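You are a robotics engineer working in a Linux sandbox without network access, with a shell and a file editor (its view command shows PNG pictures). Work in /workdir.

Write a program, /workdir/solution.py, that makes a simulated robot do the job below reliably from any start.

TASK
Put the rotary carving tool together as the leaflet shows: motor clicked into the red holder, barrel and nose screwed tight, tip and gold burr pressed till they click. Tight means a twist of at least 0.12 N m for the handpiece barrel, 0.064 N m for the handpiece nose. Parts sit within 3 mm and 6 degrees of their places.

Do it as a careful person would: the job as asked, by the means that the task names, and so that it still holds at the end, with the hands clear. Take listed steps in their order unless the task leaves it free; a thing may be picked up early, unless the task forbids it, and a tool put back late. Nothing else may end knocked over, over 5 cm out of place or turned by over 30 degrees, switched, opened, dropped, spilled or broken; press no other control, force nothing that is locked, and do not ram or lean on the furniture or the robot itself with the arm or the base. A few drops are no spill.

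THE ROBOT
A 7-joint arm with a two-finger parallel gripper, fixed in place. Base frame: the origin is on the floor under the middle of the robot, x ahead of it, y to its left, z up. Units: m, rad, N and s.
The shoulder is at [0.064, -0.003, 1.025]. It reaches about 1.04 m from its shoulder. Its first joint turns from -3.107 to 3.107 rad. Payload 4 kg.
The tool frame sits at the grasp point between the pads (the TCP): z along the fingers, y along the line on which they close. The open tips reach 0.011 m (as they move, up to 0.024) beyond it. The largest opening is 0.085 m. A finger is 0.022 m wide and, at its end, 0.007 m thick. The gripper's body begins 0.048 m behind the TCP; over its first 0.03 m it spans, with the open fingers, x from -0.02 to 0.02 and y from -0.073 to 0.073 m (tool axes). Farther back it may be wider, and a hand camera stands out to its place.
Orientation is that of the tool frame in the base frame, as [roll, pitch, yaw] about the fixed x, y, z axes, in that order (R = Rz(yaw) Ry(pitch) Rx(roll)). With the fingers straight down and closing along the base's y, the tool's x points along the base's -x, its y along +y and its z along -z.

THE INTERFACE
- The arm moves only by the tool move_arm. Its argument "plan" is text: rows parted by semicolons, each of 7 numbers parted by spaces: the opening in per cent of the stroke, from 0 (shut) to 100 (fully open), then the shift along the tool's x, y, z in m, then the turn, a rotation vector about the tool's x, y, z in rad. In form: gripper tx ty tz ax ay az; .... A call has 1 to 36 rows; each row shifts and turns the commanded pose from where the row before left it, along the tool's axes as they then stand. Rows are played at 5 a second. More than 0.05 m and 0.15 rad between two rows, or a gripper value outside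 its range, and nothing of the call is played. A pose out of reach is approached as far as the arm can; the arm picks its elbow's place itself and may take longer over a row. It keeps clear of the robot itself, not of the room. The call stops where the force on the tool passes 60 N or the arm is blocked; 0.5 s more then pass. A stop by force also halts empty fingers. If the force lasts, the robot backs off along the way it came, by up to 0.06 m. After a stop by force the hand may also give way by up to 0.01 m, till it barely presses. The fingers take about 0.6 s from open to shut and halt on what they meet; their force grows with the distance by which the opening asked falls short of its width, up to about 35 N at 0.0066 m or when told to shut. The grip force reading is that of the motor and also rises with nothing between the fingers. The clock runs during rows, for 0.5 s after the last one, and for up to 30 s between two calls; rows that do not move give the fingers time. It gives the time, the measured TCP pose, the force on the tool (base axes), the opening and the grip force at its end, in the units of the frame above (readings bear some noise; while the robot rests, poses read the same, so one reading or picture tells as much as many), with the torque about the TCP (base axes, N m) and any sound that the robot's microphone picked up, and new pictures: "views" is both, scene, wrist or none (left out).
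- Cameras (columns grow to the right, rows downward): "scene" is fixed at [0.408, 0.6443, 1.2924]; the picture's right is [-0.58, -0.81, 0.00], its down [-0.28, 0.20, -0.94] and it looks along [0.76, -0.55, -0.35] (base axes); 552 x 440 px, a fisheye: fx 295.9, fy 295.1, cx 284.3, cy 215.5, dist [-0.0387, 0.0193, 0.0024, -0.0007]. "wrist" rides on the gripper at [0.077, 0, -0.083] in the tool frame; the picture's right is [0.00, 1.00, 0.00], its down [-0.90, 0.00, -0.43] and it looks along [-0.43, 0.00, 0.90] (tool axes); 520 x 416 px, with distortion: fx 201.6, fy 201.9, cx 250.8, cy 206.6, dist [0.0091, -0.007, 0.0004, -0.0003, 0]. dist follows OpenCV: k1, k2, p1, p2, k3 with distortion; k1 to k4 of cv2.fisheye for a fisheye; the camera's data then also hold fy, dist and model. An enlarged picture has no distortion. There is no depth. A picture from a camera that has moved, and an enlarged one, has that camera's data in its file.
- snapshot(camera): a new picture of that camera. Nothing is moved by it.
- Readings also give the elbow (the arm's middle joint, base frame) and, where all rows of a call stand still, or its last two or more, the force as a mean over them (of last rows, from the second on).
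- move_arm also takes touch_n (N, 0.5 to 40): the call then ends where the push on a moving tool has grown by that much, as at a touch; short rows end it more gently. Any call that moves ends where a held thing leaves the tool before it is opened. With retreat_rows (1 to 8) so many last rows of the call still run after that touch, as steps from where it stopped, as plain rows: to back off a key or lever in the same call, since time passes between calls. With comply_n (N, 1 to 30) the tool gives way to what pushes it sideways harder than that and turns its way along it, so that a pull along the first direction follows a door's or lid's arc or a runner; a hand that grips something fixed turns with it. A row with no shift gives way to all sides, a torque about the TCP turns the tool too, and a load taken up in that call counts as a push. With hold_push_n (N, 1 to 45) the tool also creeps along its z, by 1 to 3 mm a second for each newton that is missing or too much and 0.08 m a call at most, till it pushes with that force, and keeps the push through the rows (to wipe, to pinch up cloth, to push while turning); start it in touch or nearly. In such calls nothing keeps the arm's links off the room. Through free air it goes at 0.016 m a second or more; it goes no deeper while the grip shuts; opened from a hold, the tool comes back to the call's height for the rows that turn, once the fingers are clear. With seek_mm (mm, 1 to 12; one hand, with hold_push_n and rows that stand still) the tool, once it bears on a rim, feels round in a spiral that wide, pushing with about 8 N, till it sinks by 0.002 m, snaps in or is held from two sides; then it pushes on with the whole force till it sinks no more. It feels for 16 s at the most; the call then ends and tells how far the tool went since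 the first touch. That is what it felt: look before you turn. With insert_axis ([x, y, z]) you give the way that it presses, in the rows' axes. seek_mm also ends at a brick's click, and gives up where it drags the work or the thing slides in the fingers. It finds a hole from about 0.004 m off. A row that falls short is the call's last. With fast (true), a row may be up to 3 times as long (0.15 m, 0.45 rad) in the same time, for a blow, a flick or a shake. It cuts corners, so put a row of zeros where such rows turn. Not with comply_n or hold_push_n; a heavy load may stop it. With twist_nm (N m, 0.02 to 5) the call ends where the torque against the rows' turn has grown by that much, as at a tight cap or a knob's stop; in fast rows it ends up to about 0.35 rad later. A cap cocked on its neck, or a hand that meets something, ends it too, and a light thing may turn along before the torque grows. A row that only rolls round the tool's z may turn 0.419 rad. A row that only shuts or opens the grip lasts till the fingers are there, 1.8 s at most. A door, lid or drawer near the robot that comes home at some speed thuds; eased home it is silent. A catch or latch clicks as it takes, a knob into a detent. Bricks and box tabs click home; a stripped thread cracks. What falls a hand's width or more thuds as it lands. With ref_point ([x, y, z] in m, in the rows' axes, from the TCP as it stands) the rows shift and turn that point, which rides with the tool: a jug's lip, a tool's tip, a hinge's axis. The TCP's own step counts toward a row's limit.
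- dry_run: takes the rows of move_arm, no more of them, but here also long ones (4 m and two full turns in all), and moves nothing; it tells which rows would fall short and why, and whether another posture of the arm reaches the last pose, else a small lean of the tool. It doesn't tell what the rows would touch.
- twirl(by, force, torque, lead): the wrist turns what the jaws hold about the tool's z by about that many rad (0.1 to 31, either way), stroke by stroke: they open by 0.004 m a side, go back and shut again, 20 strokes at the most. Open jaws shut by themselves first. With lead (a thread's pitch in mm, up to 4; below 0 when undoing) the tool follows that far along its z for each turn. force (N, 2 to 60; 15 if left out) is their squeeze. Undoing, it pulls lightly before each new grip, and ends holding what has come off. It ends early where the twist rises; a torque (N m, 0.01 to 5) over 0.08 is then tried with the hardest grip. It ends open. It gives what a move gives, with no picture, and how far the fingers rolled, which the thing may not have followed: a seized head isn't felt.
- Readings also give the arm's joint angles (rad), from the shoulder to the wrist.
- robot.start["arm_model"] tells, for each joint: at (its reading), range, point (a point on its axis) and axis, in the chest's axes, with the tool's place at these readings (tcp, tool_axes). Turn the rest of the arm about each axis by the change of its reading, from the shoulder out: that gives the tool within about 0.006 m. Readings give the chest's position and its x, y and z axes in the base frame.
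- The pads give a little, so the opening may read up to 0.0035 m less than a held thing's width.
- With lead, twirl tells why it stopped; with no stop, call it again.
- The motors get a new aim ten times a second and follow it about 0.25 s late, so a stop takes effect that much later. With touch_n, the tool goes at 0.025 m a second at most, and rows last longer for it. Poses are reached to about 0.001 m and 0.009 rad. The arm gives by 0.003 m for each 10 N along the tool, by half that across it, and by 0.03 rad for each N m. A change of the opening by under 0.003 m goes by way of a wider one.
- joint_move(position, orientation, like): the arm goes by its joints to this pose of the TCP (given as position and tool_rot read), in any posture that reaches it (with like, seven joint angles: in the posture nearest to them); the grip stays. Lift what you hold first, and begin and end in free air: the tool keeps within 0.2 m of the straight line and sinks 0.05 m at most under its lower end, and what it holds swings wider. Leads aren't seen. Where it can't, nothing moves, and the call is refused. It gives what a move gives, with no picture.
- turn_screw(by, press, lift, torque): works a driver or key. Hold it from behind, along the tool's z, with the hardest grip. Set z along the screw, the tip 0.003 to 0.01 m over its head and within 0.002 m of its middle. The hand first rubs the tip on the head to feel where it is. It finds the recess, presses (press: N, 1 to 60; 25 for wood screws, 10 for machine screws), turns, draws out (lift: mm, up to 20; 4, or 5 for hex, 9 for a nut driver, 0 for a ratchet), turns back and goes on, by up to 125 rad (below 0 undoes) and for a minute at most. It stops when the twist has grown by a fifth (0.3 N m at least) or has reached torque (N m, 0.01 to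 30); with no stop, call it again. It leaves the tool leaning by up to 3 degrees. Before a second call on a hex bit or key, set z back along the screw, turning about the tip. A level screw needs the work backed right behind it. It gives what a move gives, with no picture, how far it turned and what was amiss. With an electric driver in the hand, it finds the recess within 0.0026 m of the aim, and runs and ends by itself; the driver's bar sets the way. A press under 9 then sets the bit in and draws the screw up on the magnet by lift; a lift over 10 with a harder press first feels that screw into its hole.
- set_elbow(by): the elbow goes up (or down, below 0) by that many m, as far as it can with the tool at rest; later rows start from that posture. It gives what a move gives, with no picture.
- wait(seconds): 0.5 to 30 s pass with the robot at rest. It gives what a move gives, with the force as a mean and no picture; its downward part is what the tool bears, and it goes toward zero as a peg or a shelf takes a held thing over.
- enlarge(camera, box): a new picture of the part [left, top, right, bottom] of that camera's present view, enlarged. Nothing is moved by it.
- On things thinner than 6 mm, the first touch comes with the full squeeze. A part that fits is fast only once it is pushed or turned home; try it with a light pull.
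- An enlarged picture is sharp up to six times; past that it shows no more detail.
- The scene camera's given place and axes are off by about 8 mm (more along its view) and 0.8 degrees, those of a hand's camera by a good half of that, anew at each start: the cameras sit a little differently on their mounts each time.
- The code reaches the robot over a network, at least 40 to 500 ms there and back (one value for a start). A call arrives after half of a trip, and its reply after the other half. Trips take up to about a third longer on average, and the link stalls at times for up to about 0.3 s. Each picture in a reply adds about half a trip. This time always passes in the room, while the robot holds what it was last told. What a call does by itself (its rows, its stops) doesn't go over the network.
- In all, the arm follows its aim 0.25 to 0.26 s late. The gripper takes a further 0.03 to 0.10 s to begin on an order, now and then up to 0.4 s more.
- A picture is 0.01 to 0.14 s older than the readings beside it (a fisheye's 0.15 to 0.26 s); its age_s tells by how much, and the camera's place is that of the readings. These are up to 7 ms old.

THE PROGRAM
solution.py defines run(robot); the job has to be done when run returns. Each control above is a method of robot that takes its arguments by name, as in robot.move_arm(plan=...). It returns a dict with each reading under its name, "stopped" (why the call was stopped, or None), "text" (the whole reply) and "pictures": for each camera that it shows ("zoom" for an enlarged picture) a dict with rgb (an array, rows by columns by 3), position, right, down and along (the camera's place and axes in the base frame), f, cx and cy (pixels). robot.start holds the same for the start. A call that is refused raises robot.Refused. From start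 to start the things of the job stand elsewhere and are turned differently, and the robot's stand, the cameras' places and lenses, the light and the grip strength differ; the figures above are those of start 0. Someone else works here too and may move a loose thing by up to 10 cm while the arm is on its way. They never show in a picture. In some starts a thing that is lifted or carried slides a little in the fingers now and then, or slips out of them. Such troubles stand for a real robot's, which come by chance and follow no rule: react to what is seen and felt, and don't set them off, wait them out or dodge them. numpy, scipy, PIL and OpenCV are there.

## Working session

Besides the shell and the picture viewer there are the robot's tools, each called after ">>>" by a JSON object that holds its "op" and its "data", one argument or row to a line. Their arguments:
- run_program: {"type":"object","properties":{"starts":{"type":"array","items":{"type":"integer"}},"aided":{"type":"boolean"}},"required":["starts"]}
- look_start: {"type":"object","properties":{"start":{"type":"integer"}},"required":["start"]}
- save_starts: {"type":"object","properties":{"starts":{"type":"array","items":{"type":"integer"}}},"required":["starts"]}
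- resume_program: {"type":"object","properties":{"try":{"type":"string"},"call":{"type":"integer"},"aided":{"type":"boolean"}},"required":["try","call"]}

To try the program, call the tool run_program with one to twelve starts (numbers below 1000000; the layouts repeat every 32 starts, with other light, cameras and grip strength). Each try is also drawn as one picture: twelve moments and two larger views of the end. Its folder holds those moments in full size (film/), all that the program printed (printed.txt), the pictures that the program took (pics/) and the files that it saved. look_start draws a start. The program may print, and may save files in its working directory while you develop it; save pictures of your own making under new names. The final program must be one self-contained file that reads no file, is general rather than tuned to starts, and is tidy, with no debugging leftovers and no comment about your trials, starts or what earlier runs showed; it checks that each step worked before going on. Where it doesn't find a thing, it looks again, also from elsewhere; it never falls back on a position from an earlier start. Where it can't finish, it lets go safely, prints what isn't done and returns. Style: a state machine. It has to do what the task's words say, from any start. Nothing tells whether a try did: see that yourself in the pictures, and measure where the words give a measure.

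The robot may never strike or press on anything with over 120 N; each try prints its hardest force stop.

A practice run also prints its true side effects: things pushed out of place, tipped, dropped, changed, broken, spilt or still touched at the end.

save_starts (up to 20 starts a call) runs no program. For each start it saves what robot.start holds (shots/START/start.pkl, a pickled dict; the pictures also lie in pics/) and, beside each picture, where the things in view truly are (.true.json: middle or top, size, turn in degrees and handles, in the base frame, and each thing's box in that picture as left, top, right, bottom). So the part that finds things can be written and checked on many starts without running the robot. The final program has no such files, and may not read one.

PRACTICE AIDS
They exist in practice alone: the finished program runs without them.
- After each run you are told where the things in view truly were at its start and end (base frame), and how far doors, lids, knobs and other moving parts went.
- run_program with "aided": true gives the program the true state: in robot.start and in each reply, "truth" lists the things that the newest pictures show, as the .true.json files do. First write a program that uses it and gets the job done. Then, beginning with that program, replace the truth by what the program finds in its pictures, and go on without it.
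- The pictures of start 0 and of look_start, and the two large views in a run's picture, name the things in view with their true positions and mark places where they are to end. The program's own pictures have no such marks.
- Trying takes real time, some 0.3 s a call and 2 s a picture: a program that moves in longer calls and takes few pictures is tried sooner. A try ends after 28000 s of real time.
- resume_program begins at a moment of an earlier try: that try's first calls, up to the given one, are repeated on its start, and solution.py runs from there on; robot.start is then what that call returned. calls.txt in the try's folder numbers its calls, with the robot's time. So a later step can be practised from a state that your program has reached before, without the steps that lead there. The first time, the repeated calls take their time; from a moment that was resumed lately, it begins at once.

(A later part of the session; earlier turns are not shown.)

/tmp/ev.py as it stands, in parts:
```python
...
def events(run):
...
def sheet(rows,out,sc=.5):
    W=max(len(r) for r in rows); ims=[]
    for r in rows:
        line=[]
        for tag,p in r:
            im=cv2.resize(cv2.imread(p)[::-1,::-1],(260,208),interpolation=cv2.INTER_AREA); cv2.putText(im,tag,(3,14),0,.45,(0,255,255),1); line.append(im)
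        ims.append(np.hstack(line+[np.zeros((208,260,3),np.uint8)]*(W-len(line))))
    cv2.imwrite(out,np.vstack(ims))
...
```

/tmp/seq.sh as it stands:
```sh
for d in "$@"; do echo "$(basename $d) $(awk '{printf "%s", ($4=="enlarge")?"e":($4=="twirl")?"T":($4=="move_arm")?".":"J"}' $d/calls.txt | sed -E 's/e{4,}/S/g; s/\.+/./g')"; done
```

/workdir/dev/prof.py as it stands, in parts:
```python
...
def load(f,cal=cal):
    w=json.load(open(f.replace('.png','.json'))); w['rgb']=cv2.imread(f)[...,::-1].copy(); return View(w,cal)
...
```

>>> {"op": "run_program", "data": {
  "starts": [232,234,236,240,243,245,252,255]
}}

```text
start 232: the program ran to its end; ended at 661 s after 330 calls; force stops 0; side effects: none; picture: runs/049_start232/film.png
truly, at the start (base frame, m): drive coupling middle [0.504, -0.02, 0.75], turned -163.0 degrees; collet spindle middle [0.73, -0.132, 0.789], turned -111.0 degrees; ribbed lock ring middle [0.574, -0.158, 0.755], turned -25.0 degrees; handpiece motor middle [0.662, 0.1, 0.779], turned 103.0 degrees; handpiece barrel middle [0.754, -0.004, 0.764], turned 178.0 degrees; handpiece nose middle [0.546, -0.007, 0.765], turned -31.0 degrees; nose tip middle [0.584, 0.101, 0.745], turned -41.0 degrees; gold ball burr middle [0.702, -0.207, 0.77], turned -111.0 degrees; blue taper burr middle [0.716, -0.169, 0.771], turned -111.0 degrees; burr block middle [0.716, -0.169, 0.75], turned -111.0 degrees
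truly, at the end (base frame, m): collet spindle middle [0.63, -0.02, 0.871], turned -108.0 degrees; ribbed lock ring middle [0.63, -0.02, 0.839], turned -27.0 degrees; handpiece motor middle [0.63, -0.02, 0.792], turned 89.0 degrees; handpiece barrel middle [0.63, -0.02, 0.838], turned -178.0 degrees; handpiece nose middle [0.63, -0.02, 0.879], turned -28.0 degrees; nose tip middle [0.63, -0.02, 0.905], turned -40.0 degrees; gold ball burr middle [0.63, -0.02, 0.915], turned -112.0 degrees; blue taper burr middle [0.715, -0.169, 0.771], turned -111.0 degrees; burr block middle [0.715, -0.169, 0.75], turned -111.0 degrees; carving tool leaflet middle [0.894, -0.025, 0.873], turned -93.0 degrees
The carving tool is put together.

start 234: the program ran to its end; ended at 975 s after 484 calls; force stops 0; side effects: none; picture: runs/049_start234/film.png
truly, at the start (base frame, m): drive coupling middle [0.662, -0.154, 0.75], turned -84.0 degrees; collet spindle middle [0.791, -0.122, 0.789], turned -90.0 degrees; ribbed lock ring middle [0.526, -0.162, 0.755], turned 105.0 degrees; handpiece motor middle [0.59, -0.099, 0.779], turned -27.0 degrees; handpiece barrel middle [0.58, 0.11, 0.764], turned -28.0 degrees; handpiece nose middle [0.513, 0.093, 0.765], turned -169.0 degrees; nose tip middle [0.701, 0.067, 0.745], turned -55.0 degrees; gold ball burr middle [0.791, -0.202, 0.77], turned -90.0 degrees
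truly, at the end (base frame, m): collet spindle middle [0.68, -0.07, 0.871], turned -39.0 degrees; ribbed lock ring middle [0.68, -0.07, 0.839], turned 96.0 degrees; handpiece motor middle [0.68, -0.07, 0.792], turned -32.0 degrees; handpiece barrel middle [0.68, -0.07, 0.838], turned -32.0 degrees; handpiece nose middle [0.68, -0.07, 0.879], turned -164.0 degrees; nose tip middle [0.68, -0.07, 0.905], turned -54.0 degrees; gold ball burr middle [0.68, -0.07, 0.915], turned -88.0 degrees; burr block middle [0.791, -0.163, 0.75], turned -90.0 degrees; carving tool leaflet middle [0.968, -0.076, 0.873], turned -96.0 degrees
The carving tool is put together.

start 236: the program ran to its end; ended at 647 s after 270 calls; force stops 0; side effects: none; picture: runs/049_start236/film.png
truly, at the start (base frame, m): drive coupling middle [0.732, -0.008, 0.75], turned -143.0 degrees; collet spindle middle [0.616, -0.105, 0.789], turned -57.0 degrees; ribbed lock ring middle [0.438, 0.001, 0.755], turned 36.0 degrees; handpiece motor middle [0.523, 0.059, 0.779], turned -68.0 degrees; handpiece barrel middle [0.422, 0.15, 0.764], turned -1.0 degrees; handpiece nose middle [0.593, 0.083, 0.765], turned 62.0 degrees; nose tip middle [0.439, -0.136, 0.745], turned -91.0 degrees; gold ball burr middle [0.66, -0.172, 0.77], turned -57.0 degrees; blue taper burr middle [0.638, -0.139, 0.771], turned -57.0 degrees; burr block middle [0.638, -0.139, 0.75], turned -57.0 degrees
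truly, at the end (base frame, m): collet spindle middle [0.58, -0.02, 0.871], turned -57.0 degrees; ribbed lock ring middle [0.58, -0.02, 0.839], turned 36.0 degrees; handpiece motor middle [0.58, -0.02, 0.792], turned -92.0 degrees; handpiece barrel middle [0.58, -0.02, 0.838], turned 8.0 degrees; handpiece nose middle [0.58, -0.02, 0.879], turned 61.0 degrees; nose tip middle [0.58, -0.02, 0.905], turned -88.0 degrees; gold ball burr middle [0.58, -0.02, 0.915], turned -58.0 degrees; blue taper burr middle [0.638, -0.139, 0.771], turned -57.0 degrees; burr block middle [0.638, -0.139, 0.75], turned -57.0 degrees; carving tool leaflet middle [0.866, -0.025, 0.873], turned -91.0 degrees
The carving tool is put together.

start 240: the program ran to its end; ended at 705 s after 310 calls; force stops 0; side effects: none; picture: runs/049_start240/film.png
truly, at the start (base frame, m): drive coupling middle [0.669, 0.036, 0.75], turned -76.0 degrees; collet spindle middle [0.595, 0.008, 0.789], turned -93.0 degrees; ribbed lock ring middle [0.795, 0.134, 0.755], turned 5.0 degrees; handpiece motor middle [0.535, 0.109, 0.779], turned 9.0 degrees; handpiece barrel middle [0.568, 0.216, 0.764], turned -94.0 degrees; handpiece nose middle [0.726, 0.148, 0.765], turned -105.0 degrees; gold ball burr middle [0.59, -0.072, 0.77], turned -93.0 degrees
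truly, at the end (base frame, m): collet spindle middle [0.63, 0.13, 0.871], turned -95.0 degrees; ribbed lock ring middle [0.63, 0.13, 0.839], turned 7.0 degrees; handpiece motor middle [0.63, 0.13, 0.792], turned 28.0 degrees; handpiece barrel middle [0.63, 0.13, 0.838], turned -89.0 degrees; handpiece nose middle [0.63, 0.13, 0.879], turned -102.0 degrees; nose tip middle [0.63, 0.13, 0.905], turned 0.0 degrees; gold ball burr middle [0.63, 0.13, 0.915], turned -93.0 degrees; blue taper burr middle [0.593, -0.032, 0.771], turned -93.0 degrees; burr block middle [0.593, -0.032, 0.75], turned -93.0 degrees; carving tool leaflet middle [0.96, 0.146, 0.873], turned -91.0 degrees
The carving tool is put together.

start 243: the program ran to its end; ended at 606 s after 286 calls; force stops 0; side effects: none; picture: runs/049_start243/film.png
truly, at the start (base frame, m): drive coupling middle [0.56, 0.167, 0.75], turned 32.0 degrees; collet spindle middle [0.855, -0.009, 0.789], turned -91.0 degrees; ribbed lock ring middle [0.547, 0.082, 0.755], turned 151.0 degrees; handpiece motor middle [0.597, -0.073, 0.779], turned -145.0 degrees; handpiece barrel middle [0.773, -0.027, 0.764], turned 28.0 degrees; handpiece nose middle [0.57, -0.131, 0.765], turned 69.0 degrees; nose tip middle [0.521, 0.139, 0.745], turned -33.0 degrees; gold ball burr middle [0.853, -0.089, 0.77], turned -91.0 degrees
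truly, at the end (base frame, m): collet spindle middle [0.68, -0.02, 0.871], turned -93.0 degrees; ribbed lock ring middle [0.68, -0.02, 0.839], turned 152.0 degrees; handpiece motor middle [0.68, -0.02, 0.792], turned -152.0 degrees; handpiece barrel middle [0.68, -0.02, 0.838], turned 33.0 degrees; handpiece nose middle [0.68, -0.02, 0.879], turned 78.0 degrees; nose tip middle [0.68, -0.02, 0.905], turned -48.0 degrees; gold ball burr middle [0.68, -0.02, 0.915], turned -91.0 degrees; blue taper burr middle [0.853, -0.05, 0.771], turned -92.0 degrees; burr block middle [0.853, -0.05, 0.75], turned -92.0 degrees; carving tool leaflet middle [1.011, -0.013, 0.873], turned -87.0 degrees
The carving tool is put together.

start 245: the program ran to its end; ended at 697 s after 342 calls; force stops 0; side effects: none; picture: runs/049_start245/film.png
truly, at the start (base frame, m): drive coupling middle [0.593, 0.235, 0.75], turned 104.0 degrees; collet spindle middle [0.632, -0.02, 0.789], turned -66.0 degrees; ribbed lock ring middle [0.617, 0.173, 0.755], turned 6.0 degrees; handpiece motor middle [0.788, 0.161, 0.779], turned -169.0 degrees; handpiece barrel middle [0.67, 0.172, 0.764], turned 110.0 degrees; handpiece nose middle [0.823, -0.009, 0.765], turned 107.0 degrees; nose tip middle [0.747, 0.054, 0.745], turned 145.0 degrees; blue taper burr middle [0.648, -0.057, 0.771], turned -66.0 degrees; burr block middle [0.648, -0.057, 0.75], turned -66.0 degrees; black plug middle [0.75, -0.39, 0.747], turned -90.0 degrees; blue plug middle [0.836, -0.26, 0.747], turned -90.0 degrees
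truly, at the end (base frame, m): collet spindle middle [0.68, 0.08, 0.871], turned -68.0 degrees; ribbed lock ring middle [0.68, 0.08, 0.839], turned 7.0 degrees; handpiece motor middle [0.68, 0.08, 0.792], turned 148.0 degrees; handpiece barrel middle [0.68, 0.08, 0.838], turned 118.0 degrees; handpiece nose middle [0.68, 0.08, 0.879], turned 111.0 degrees; nose tip middle [0.68, 0.08, 0.905], turned 153.0 degrees; gold ball burr middle [0.68, 0.08, 0.915], turned -68.0 degrees; blue taper burr middle [0.647, -0.056, 0.771], turned -66.0 degrees; burr block middle [0.648, -0.057, 0.75], turned -66.0 degrees; carving tool leaflet middle [0.974, 0.065, 0.873], turned -85.0 degrees
The carving tool is put together.

start 252: the program ran to its end; ended at 579 s after 288 calls; force stops 0; side effects: none; picture: runs/049_start252/film.png
truly, at the start (base frame, m): drive coupling middle [0.771, -0.021, 0.75], turned 138.0 degrees; collet spindle middle [0.715, -0.046, 0.789], turned -97.0 degrees; ribbed lock ring middle [0.711, 0.044, 0.755], turned 160.0 degrees; handpiece motor middle [0.578, -0.065, 0.779], turned -43.0 degrees; handpiece barrel middle [0.569, -0.128, 0.764], turned -107.0 degrees; handpiece nose middle [0.787, -0.068, 0.765], turned -118.0 degrees; nose tip middle [0.609, 0.175, 0.745], turned -177.0 degrees; blue taper burr middle [0.71, -0.086, 0.771], turned -97.0 degrees; burr block middle [0.71, -0.086, 0.75], turned -97.0 degrees
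truly, at the end (base frame, m): collet spindle middle [0.63, -0.02, 0.871], turned -97.0 degrees; ribbed lock ring middle [0.63, -0.02, 0.839], turned 161.0 degrees; handpiece motor middle [0.63, -0.02, 0.792], turned -32.0 degrees; handpiece barrel middle [0.63, -0.02, 0.838], turned -104.0 degrees; handpiece nose middle [0.63, -0.02, 0.879], turned -114.0 degrees; nose tip middle [0.63, -0.02, 0.905], turned -177.0 degrees; gold ball burr middle [0.63, -0.02, 0.915], turned -101.0 degrees; blue taper burr middle [0.71, -0.086, 0.771], turned -98.0 degrees; burr block middle [0.71, -0.086, 0.75], turned -98.0 degrees; carving tool leaflet middle [0.924, -0.016, 0.873], turned -89.0 degrees
The carving tool is put together.

start 255: the program ran to its end; ended at 578 s after 280 calls; force stops 0; side effects: none; picture: runs/049_start255/film.png
truly, at the start (base frame, m): drive coupling middle [0.738, 0.159, 0.75], turned 64.0 degrees; collet spindle middle [0.802, 0.014, 0.789], turned -95.0 degrees; ribbed lock ring middle [0.61, 0.096, 0.755], turned 77.0 degrees; handpiece motor middle [0.568, 0.298, 0.779], turned -142.0 degrees; handpiece barrel middle [0.685, 0.207, 0.764], turned -167.0 degrees; handpiece nose middle [0.747, 0.241, 0.765], turned -73.0 degrees; nose tip middle [0.752, 0.12, 0.745], turned 121.0 degrees
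truly, at the end (base frame, m): collet spindle middle [0.68, 0.08, 0.871], turned -100.0 degrees; ribbed lock ring middle [0.68, 0.08, 0.839], turned 77.0 degrees; handpiece motor middle [0.68, 0.08, 0.792], turned -151.0 degrees; handpiece barrel middle [0.68, 0.08, 0.838], turned -162.0 degrees; handpiece nose middle [0.68, 0.08, 0.879], turned -72.0 degrees; nose tip middle [0.68, 0.08, 0.905], turned 120.0 degrees; gold ball burr middle [0.68, 0.08, 0.915], turned -129.0 degrees; blue taper burr middle [0.798, -0.025, 0.771], turned -95.0 degrees; burr block middle [0.798, -0.025, 0.75], turned -95.0 degrees; carving tool leaflet middle [0.974, 0.071, 0.873], turned -99.0 degrees
The carving tool is put together.
```

```bash
cd /workdir && sh /tmp/seq.sh runs/049_*; cat > /tmp/ev2.py <<'EOF'
exec(open('/tmp/ev.py').read().split('rows=[]')[0])
rows=[]
for run in sorted(glob.glob('/workdir/runs/049_*')):
    pics,g=events(run); S=[i for i in range(8,len(g)-1) if len(g[i])>=4 and len(g[i+1])>=4][1:]
    for i in S:
        idx=[x[-1] for x in g[i-3:i]]+[x[0] for x in g[i+2:i+5]]
        rows.append([('%s %s %s'%(run[-3:],os.path.basename(pics[k])[:3],'before' if n<3 else 'after'),pics[k]) for n,k in enumerate(idx)])
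print(len(rows)); sheet(rows,'/tmp/v.png')
EOF
python3 /tmp/ev2.py; cmp solution.py runs/049_start255/solution.py && echo same
```

```text
049_start232 .eee.e.e.e.e.e.e.e.S.S.J.e.e.e.S.S.e.e.e.ee.e.e.e.e.e.e.e.e.e.ee.e.e.e.e.ee.TT.e.e.e.e.e.e.e.e.e.ee.TT.e.e.e.e.e.e.e.e.e.ee.e.
049_start234 .eee.e.e.e.e.e.e.e.S.S.e.e.e.ee.e.e.e.S.S.e.e.e.e.e.e.e.e.ee.e.S.S.e.e.e.e.e.e.e.e.e.S.S.e.e.e.e.e.e.J.ee.J.e.e.e.e.ee.TT.e.e.e.e.e.e.e.e.e.ee.TT.e.e.e.e.e.e.e.e.e.ee.e.
049_start236 .eee.e.e.e.e.e.e.e.S.S.J.e.e.e.ee.e.e.e.e.e.e.e.e.e.ee.e.e.e.e.ee.TT.e.e.e.e.e.e.e.e.e.ee.TT.e.e.e.e.e.e.e.e.e.ee.e.
049_start240 .S.e.e.e.e.e.e.e.S.S.e.e.e.ee.e.e.e.e.e.e.e.e.e.ee.e.e.e.e.ee.TT.e.e.e.e.e.e.e.e.e.ee.TT.e.e.e.e.e.e.e.e.e.ee.e.
049_start243 .eee.e.e.e.e.e.e.e.S.S.e.e.e.ee.e.e.e.e.e.e.e.e.e.ee.e.e.e.e.ee.TT.e.e.e.e.e.e.e.e.e.ee.TT.e.e.e.e.e.e.e.e.e.ee.e.
049_start245 .eee.e.e.e.e.e.e.e.S.S.e.e.e.ee.e.e.e.e.e.e.e.e.e.e.ee.e.e.e.e.ee.TT.e.e.e.e.e.e.e.e.e.ee.TT.e.e.e.S.S.e.e.e.e.e.e.e.e.ee.e.
049_start252 .ee.e.e.e.e.e.e.e.S.S.e.e.e.ee.e.e.e.e.e.e.e.e.e.ee.e.e.e.e.ee.TT.e.e.e.e.e.e.e.e.e.ee.TT.e.e.e.e.e.e.e.e.e.ee.e.
049_start255 .eee.e.e.e.e.e.e.e.S.S.e.e.e.ee.e.e.e.e.e.e.e.e.e.ee.e.e.e.e.ee.TT.e.e.e.e.e.e.e.e.e.ee.TT.e.e.e.e.e.e.e.e.e.ee.e.
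5
same
```

View /tmp/v.png

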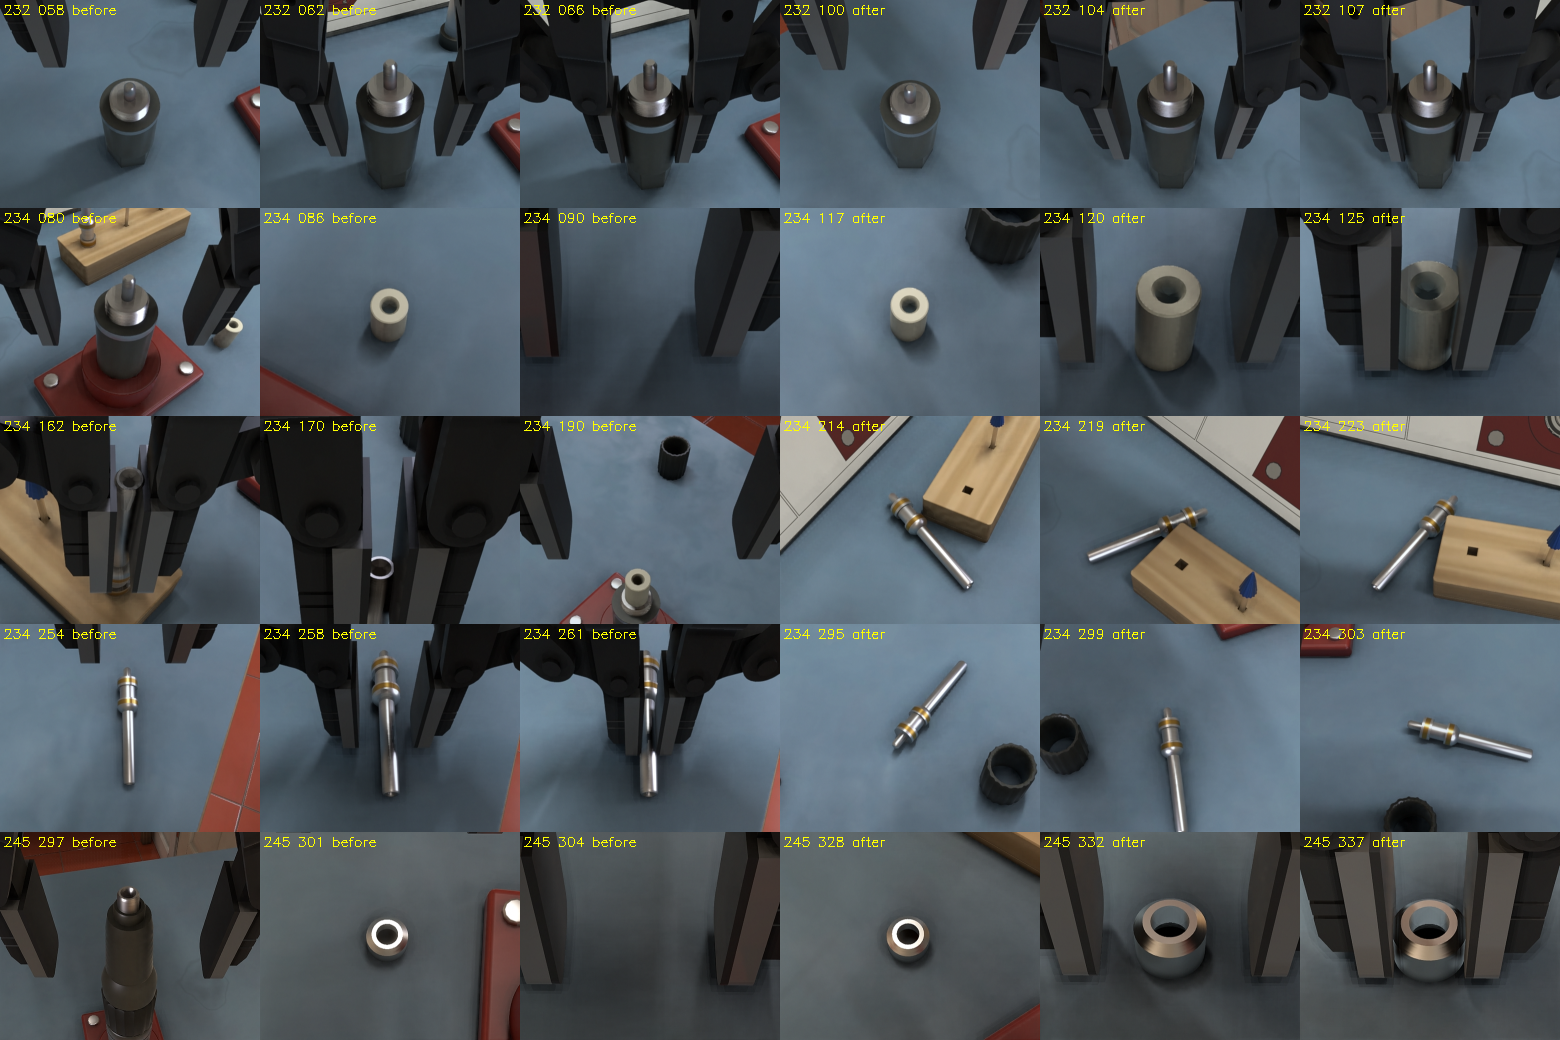

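```bash
cd /workdir && ls runs/049_start234/pics | grep png | awk -F_ '$1>=150 && $1<=195' | tr '\n' ' '; sed -n '122,158p' runs/049_start234/calls.txt | tr '\n' ';'; python3 - <<'EOF'
import glob,cv2,numpy as np,json,os
ps=[p for p in sorted(glob.glob('/workdir/runs/049_start234/pics/*.png')) if 158<=int(os.path.basename(p)[:3])<=190]
for p in ps:
    j=json.load(open(p[:-4]+'.json')); print(os.path.basename(p),{k:j[k] for k in j if k in('position','along','f','cx','cy')})
cv2.imwrite('/tmp/v.png',cv2.resize(np.hstack([np.uint8(255*(cv2.imread(p)[::-1,::-1]/255.)**.7) for p in ps[-4:]]),None,fx=.75,fy=.75,interpolation=cv2.INTER_AREA))
EOF
```

```text
153_zoom.png 157_zoom.png 162_zoom.png 169_zoom.png 170_zoom.png 190_zoom.png 122 196.6 s move_arm;123 198.3 s move_arm;124 200.1 s move_arm;125 200.3 s enlarge;126 201.4 s move_arm;127 202.8 s move_arm;128 204.8 s move_arm;129 207.2 s move_arm;130 207.3 s enlarge;131 208.4 s move_arm;132 212.0 s move_arm;133 212.2 s enlarge;134 213.6 s move_arm;135 214.8 s move_arm;136 216.1 s move_arm;137 217.5 s move_arm;138 217.7 s enlarge;139 219.7 s move_arm;140 221.0 s move_arm;141 221.9 s move_arm;142 223.6 s move_arm;143 225.3 s move_arm;144 225.4 s enlarge;145 225.6 s enlarge;146 228.1 s move_arm;147 229.3 s move_arm;148 230.5 s move_arm;149 231.8 s move_arm;150 233.0 s move_arm;151 234.3 s move_arm;152 235.5 s move_arm;153 236.7 s move_arm;154 238.0 s move_arm;155 240.6 s move_arm;156 242.6 s move_arm;157 252.8 s move_arm;158 253.8 s move_arm;162_zoom.png {'position': [0.8318, -0.0842, 0.9129], 'along': [-0.1489, -0.1376, -0.9792], 'f': 789.2, 'cx': 335.2, 'cy': -32.7}
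169_zoom.png {'position': [0.7199, -0.032, 1.0151], 'along': [-0.1488, -0.1375, -0.9793], 'f': 1206.8, 'cx': 333.4, 'cy': 30.1}
170_zoom.png {'position': [0.7199, -0.032, 1.0151], 'along': [-0.1487, -0.1375, -0.9792], 'f': 1082.0, 'cx': 363.4, 'cy': -202.6}
190_zoom.png {'position': [0.7368, -0.0165, 0.9911], 'along': [-0.3004, -0.2478, -0.9211], 'f': 668.3, 'cx': 303.8, 'cy': 32.4}
```

View /tmp/v.png

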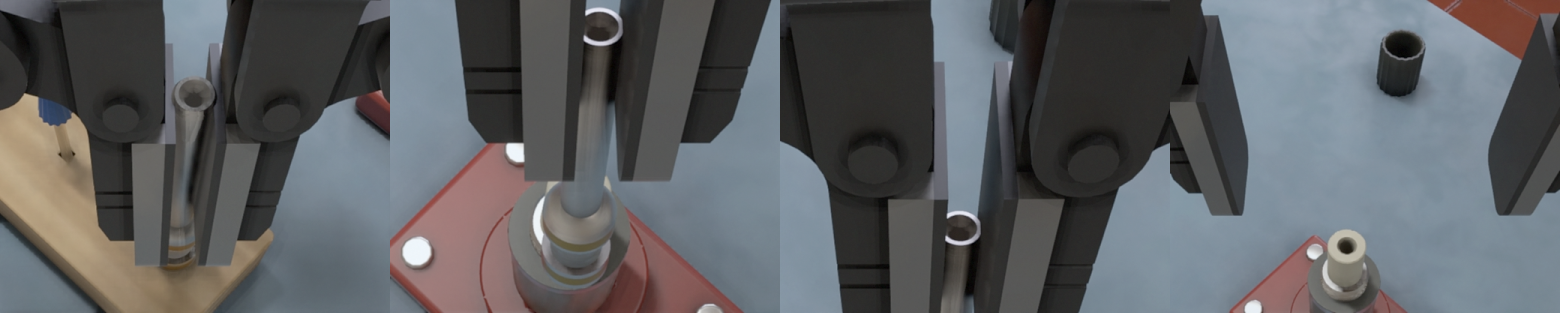

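```bash
cd /workdir && cmp solution.py runs/049_start255/solution.py && echo same && wc -l solution.py && python3 -m py_compile solution.py && grep -n -i -E "truth|open\(|pickle|imwrite|\.save\(|debug|TODO" solution.py | head; ls runs | tail -20
```

```text
same
1725 solution.py
046_start230
046_start231
047_start219
047_start228
048_start238
048_start241
048_start247
048_start249
048_start251
048_start257
048_start260
048_start263
049_start232
049_start234
049_start236
049_start240
049_start243
049_start245
049_start252
049_start255
```

```bash
cd /workdir && for d in runs/048_* runs/049_*; do echo "== $d"; ls $d | tr '\n' ' '; echo; cat $d/printed.txt 2>/dev/null | tail -5; wc -l $d/calls.txt; done
```

```text
== runs/048_start238
calls.txt film.png printed.txt solution.py 
The carving tool is put together.
283 runs/048_start238/calls.txt
== runs/048_start241
calls.txt film.png printed.txt solution.py 
The carving tool is put together.
310 runs/048_start241/calls.txt
== runs/048_start247
calls.txt film.png printed.txt solution.py 
The carving tool is put together.
284 runs/048_start247/calls.txt
== runs/048_start249
calls.txt film.png printed.txt solution.py 
The carving tool is put together.
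287 runs/048_start249/calls.txt
== runs/048_start251
calls.txt film.png printed.txt solution.py 
The carving tool is put together.
295 runs/048_start251/calls.txt
== runs/048_start257
calls.txt film.png printed.txt solution.py 
The carving tool is put together.
317 runs/048_start257/calls.txt
== runs/048_start260
calls.txt film.png printed.txt solution.py 
The carving tool is put together.
371 runs/048_start260/calls.txt
== runs/048_start263
calls.txt film.png printed.txt solution.py 
The carving tool is put together.
292 runs/048_start263/calls.txt
== runs/049_start232
calls.txt film film.png pics printed.txt solution.py 
The carving tool is put together.
330 runs/049_start232/calls.txt
== runs/049_start234
calls.txt film film.png pics printed.txt solution.py 
The carving tool is put together.
484 runs/049_start234/calls.txt
== runs/049_start236
calls.txt film film.png pics printed.txt solution.py 
The carving tool is put together.
270 runs/049_start236/calls.txt
== runs/049_start240
calls.txt film film.png pics printed.txt solution.py 
The carving tool is put together.
310 runs/049_start240/calls.txt
== runs/049_start243
calls.txt film film.png pics printed.txt solution.py 
The carving tool is put together.
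286 runs/049_start243/calls.txt
== runs/049_start245
calls.txt film film.png pics printed.txt solution.py 
The carving tool is put together.
342 runs/049_start245/calls.txt
== runs/049_start252
calls.txt film film.png pics printed.txt solution.py 
The carving tool is put together.
288 runs/049_start252/calls.txt
== runs/049_start255
calls.txt film film.png pics printed.txt solution.py 
The carving tool is put together.
280 runs/049_start255/calls.txt
```

```bash
cd /workdir && grep -n -E "^def |^class |^    def " solution.py | head -150; grep -n -i -E "0\.12|0\.064|tight" solution.py
```

```text
24:def turn(vector):
29:def turn_vector(matrix):
33:def unit(vector):
37:def wrap(angle, period=2 * math.pi):
41:def swing(source, goal):
47:def grid(*axes):
51:def span(half, step):
56:class Pose:
59:    def __init__(self, p, R=None):
63:    def __mul__(self, other):
66:    def inverse(self):
69:    def apply(self, points):
72:    def local(self, points):
75:    def shifted(self, offset):
78:    def turned(self, vector, pivot=None):
84:    def axis(self):
88:    def tilt(self):
92:    def yaw(self):
96:    def lies(self):
101:    def heading(self):
106:def upright(point, yaw=0.0):
113:def hand_down(yaw, lean=0.0):
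118:def split_hand(R):
127:def circle_edge(centre, radius, count):
133:def line_edge(start, end, count):
138:def hexagon(radius, height, phase):
143:class Shape:
151:    def __init__(self, profile, rims, marks=(), bore=-1.0):
160:    def radius_at(self, heights):
164:    def fallen(self, pitch=None):
174:    def hides(self, points, eye, margin=-0.15 * MM):
184:    def contours(self, eye, gap):
200:    def extras(self, eye, gap):
203:    def surface(self):
207:    def edges(self, eye):
217:class KeyedMotor(Shape):
220:    def contours(self, eye, gap):
224:    def extras(self, eye, gap):
236:class BallBurr(Shape):
239:    def extras(self, eye, gap):
245:class Holder(Shape):
248:    def contours(self, eye, gap):
251:    def extras(self, eye, gap):
259:class Panel:
262:    def __init__(self, corner, side, other):
266:    def edges(self, eye):
272:    def surface(self):
311:class Part:
328:    def keyed(self):
345:def stack_height(parts):
357:def finger_reach(width):
362:def hand_boxes(width):
381:def boxes_hide(boxes, points, eye):
390:def box_distance(boxes, points):
398:class View:
403:    def __init__(self, picture, tool, width, mount, subject):
419:    def project(self, points):
423:    def ray(self, pixels):
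427:    def pixel_size(self, point):
430:    def shows(self, points, border=4):
437:    def colours(self, points):
441:    def since(self, earlier, plane):
451:    def normals(self, points, tangents):
456:    def edge_map(self, slack):
476:    def support(self, points, tangents, offsets, slack):
487:    def snap(self, points, tangents, reach):
508:def visible_edges(shape, pose, view, floor=-math.inf):
516:def search(shape, views, poses, offsets, slack, floor=-math.inf):
531:def solve(residuals, sigmas, guess, rounds=4):
542:def refine(shape, views, pose, sigmas, reaches=(1.2, 0.8, 0.5, 0.35), axes=np.eye(3),
576:def agreement(shape, views, pose, floor=-math.inf, slack=0.5 * MM):
583:class Arm:
592:    def __init__(self, robot):
602:    def take(self, reply):
613:    def bearing(self, point):
616:    def wrist(self, pose):
620:    def stretch(self, pose):
623:    def bend(self, pose):
630:    def slant(self, pose):
634:    def yaw_to(self, pose):
642:    def reaches(self, pose):
651:    def effort(self, pose):
656:    def within_reach(self, pose, height):
663:    def play(self, steps, **options):
676:    def move(self, goal, step=0.04, rest=0, **options):
696:    def hang(self, pose, height):
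704:    def is_flipped(self):
708:    def unflip(self):
715:    def shift(self, offset, **options):
718:    def settle(self, goal, point=(0, 0, 0), tolerance=0.4 * MM):
727:    def grip(self, opening, rest=2):
731:    def push(self, force, seconds, **options):
737:    def twirl(self, **options):
744:class Eye:
747:    def __init__(self, robot, arm):
755:    def enlarge(self, middle, zoom):
761:    def frame(self, points, margin):
770:    def view(self, picture, points):
773:    def close_up(self, points, margin):
779:    def mosaic(self, points, zoom):
794:    def pose_to_see(self, point, height, yaw, lean=0.0, aside=0.0, below=0.0):
808:def red_patches(view):
822:def match_holder(view, guess):
833:def fit_mount(views, mount, holder):
842:    def unpack(x):
845:    def residuals(x):
866:def colour_fit(shape, views, pose, level):
881:def busy_spots(views, frame, depth, width):
894:def overlap(shape, pose, other, there):
902:def swivelled(shape, pose, half, step):
908:def fit_standing(shape, views, cells, floor):
921:def fit_fallen(shape, views, spot, propped):
945:def fit_loose(shape, views, spot):
953:def fit_on_table(part, views, place, within, floor):
968:def between_pads(held):
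974:def fit_held(shape, views, expected):
983:    def fit(across, along, swung, sigmas, prior=None):
998:def fit_cocked(part, view, seat):
1007:def fit_on_stack(part, view, seat):
1022:class Scene:
1029:    def __init__(self, holder, shoulder):
1041:    def lift(self, height):
1048:    def area(self):
1051:    def on_axis(self, height):
1054:    def floor(self, part, pose):
1058:    def ground(self, part, pose):
1063:    def find_leaflet(self, views):
1070:    def find_block(self, views, hole):
1076:    def is_table_around(self, views, point):
1087:    def is_on_table(self, views, point):
1091:    def is_free(self, part, pose):
1096:    def misses(self, part, point):
1100:    def sightings(self, views, part):
1113:    def update(self, views, wanted):
1128:    def new_spots(self, views):
1137:    def obstacles(self, stack, *skip):
1148:    def free_spot(self, part):
1163:class Grasp:
1169:def pinch(point, R, width, aside, back):
1174:def grasp_pose(part, place, yaw, lean=0.0):
1181:def fallen_grasps(part, place, ground, endwise=False):
1198:def grip_frame(part, place):
1203:def tool_poses(part, held, pose):
1209:def clearance(pose, opening, obstacles):
1218:def choose(arm, poses, opening, obstacles, above):
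1235:class Trouble(Exception):
1239:class Job:
1250:    def __init__(self, robot):
1267:    def run(self):
1275:    def count(self, what, limit):
377:                        ((0.040, -0.022, -0.125), (0.102, 0.022, -0.070)),
412:        dx, dy = (cv2.Sobel(self.image, cv2.CV_32F, *d, scale=0.125) for d in ((1, 0), (0, 1)))
937:                   for guess in swivelled(shape, rough, 0.3, 0.04) for pitch in span(0.12 * propped, 0.04)]
1264:        self.fast = False       # whether the part has clicked or come tight
1637:            if self.has_clicked() or slides or math.pi - arm.tool.tilt > 0.12:
```

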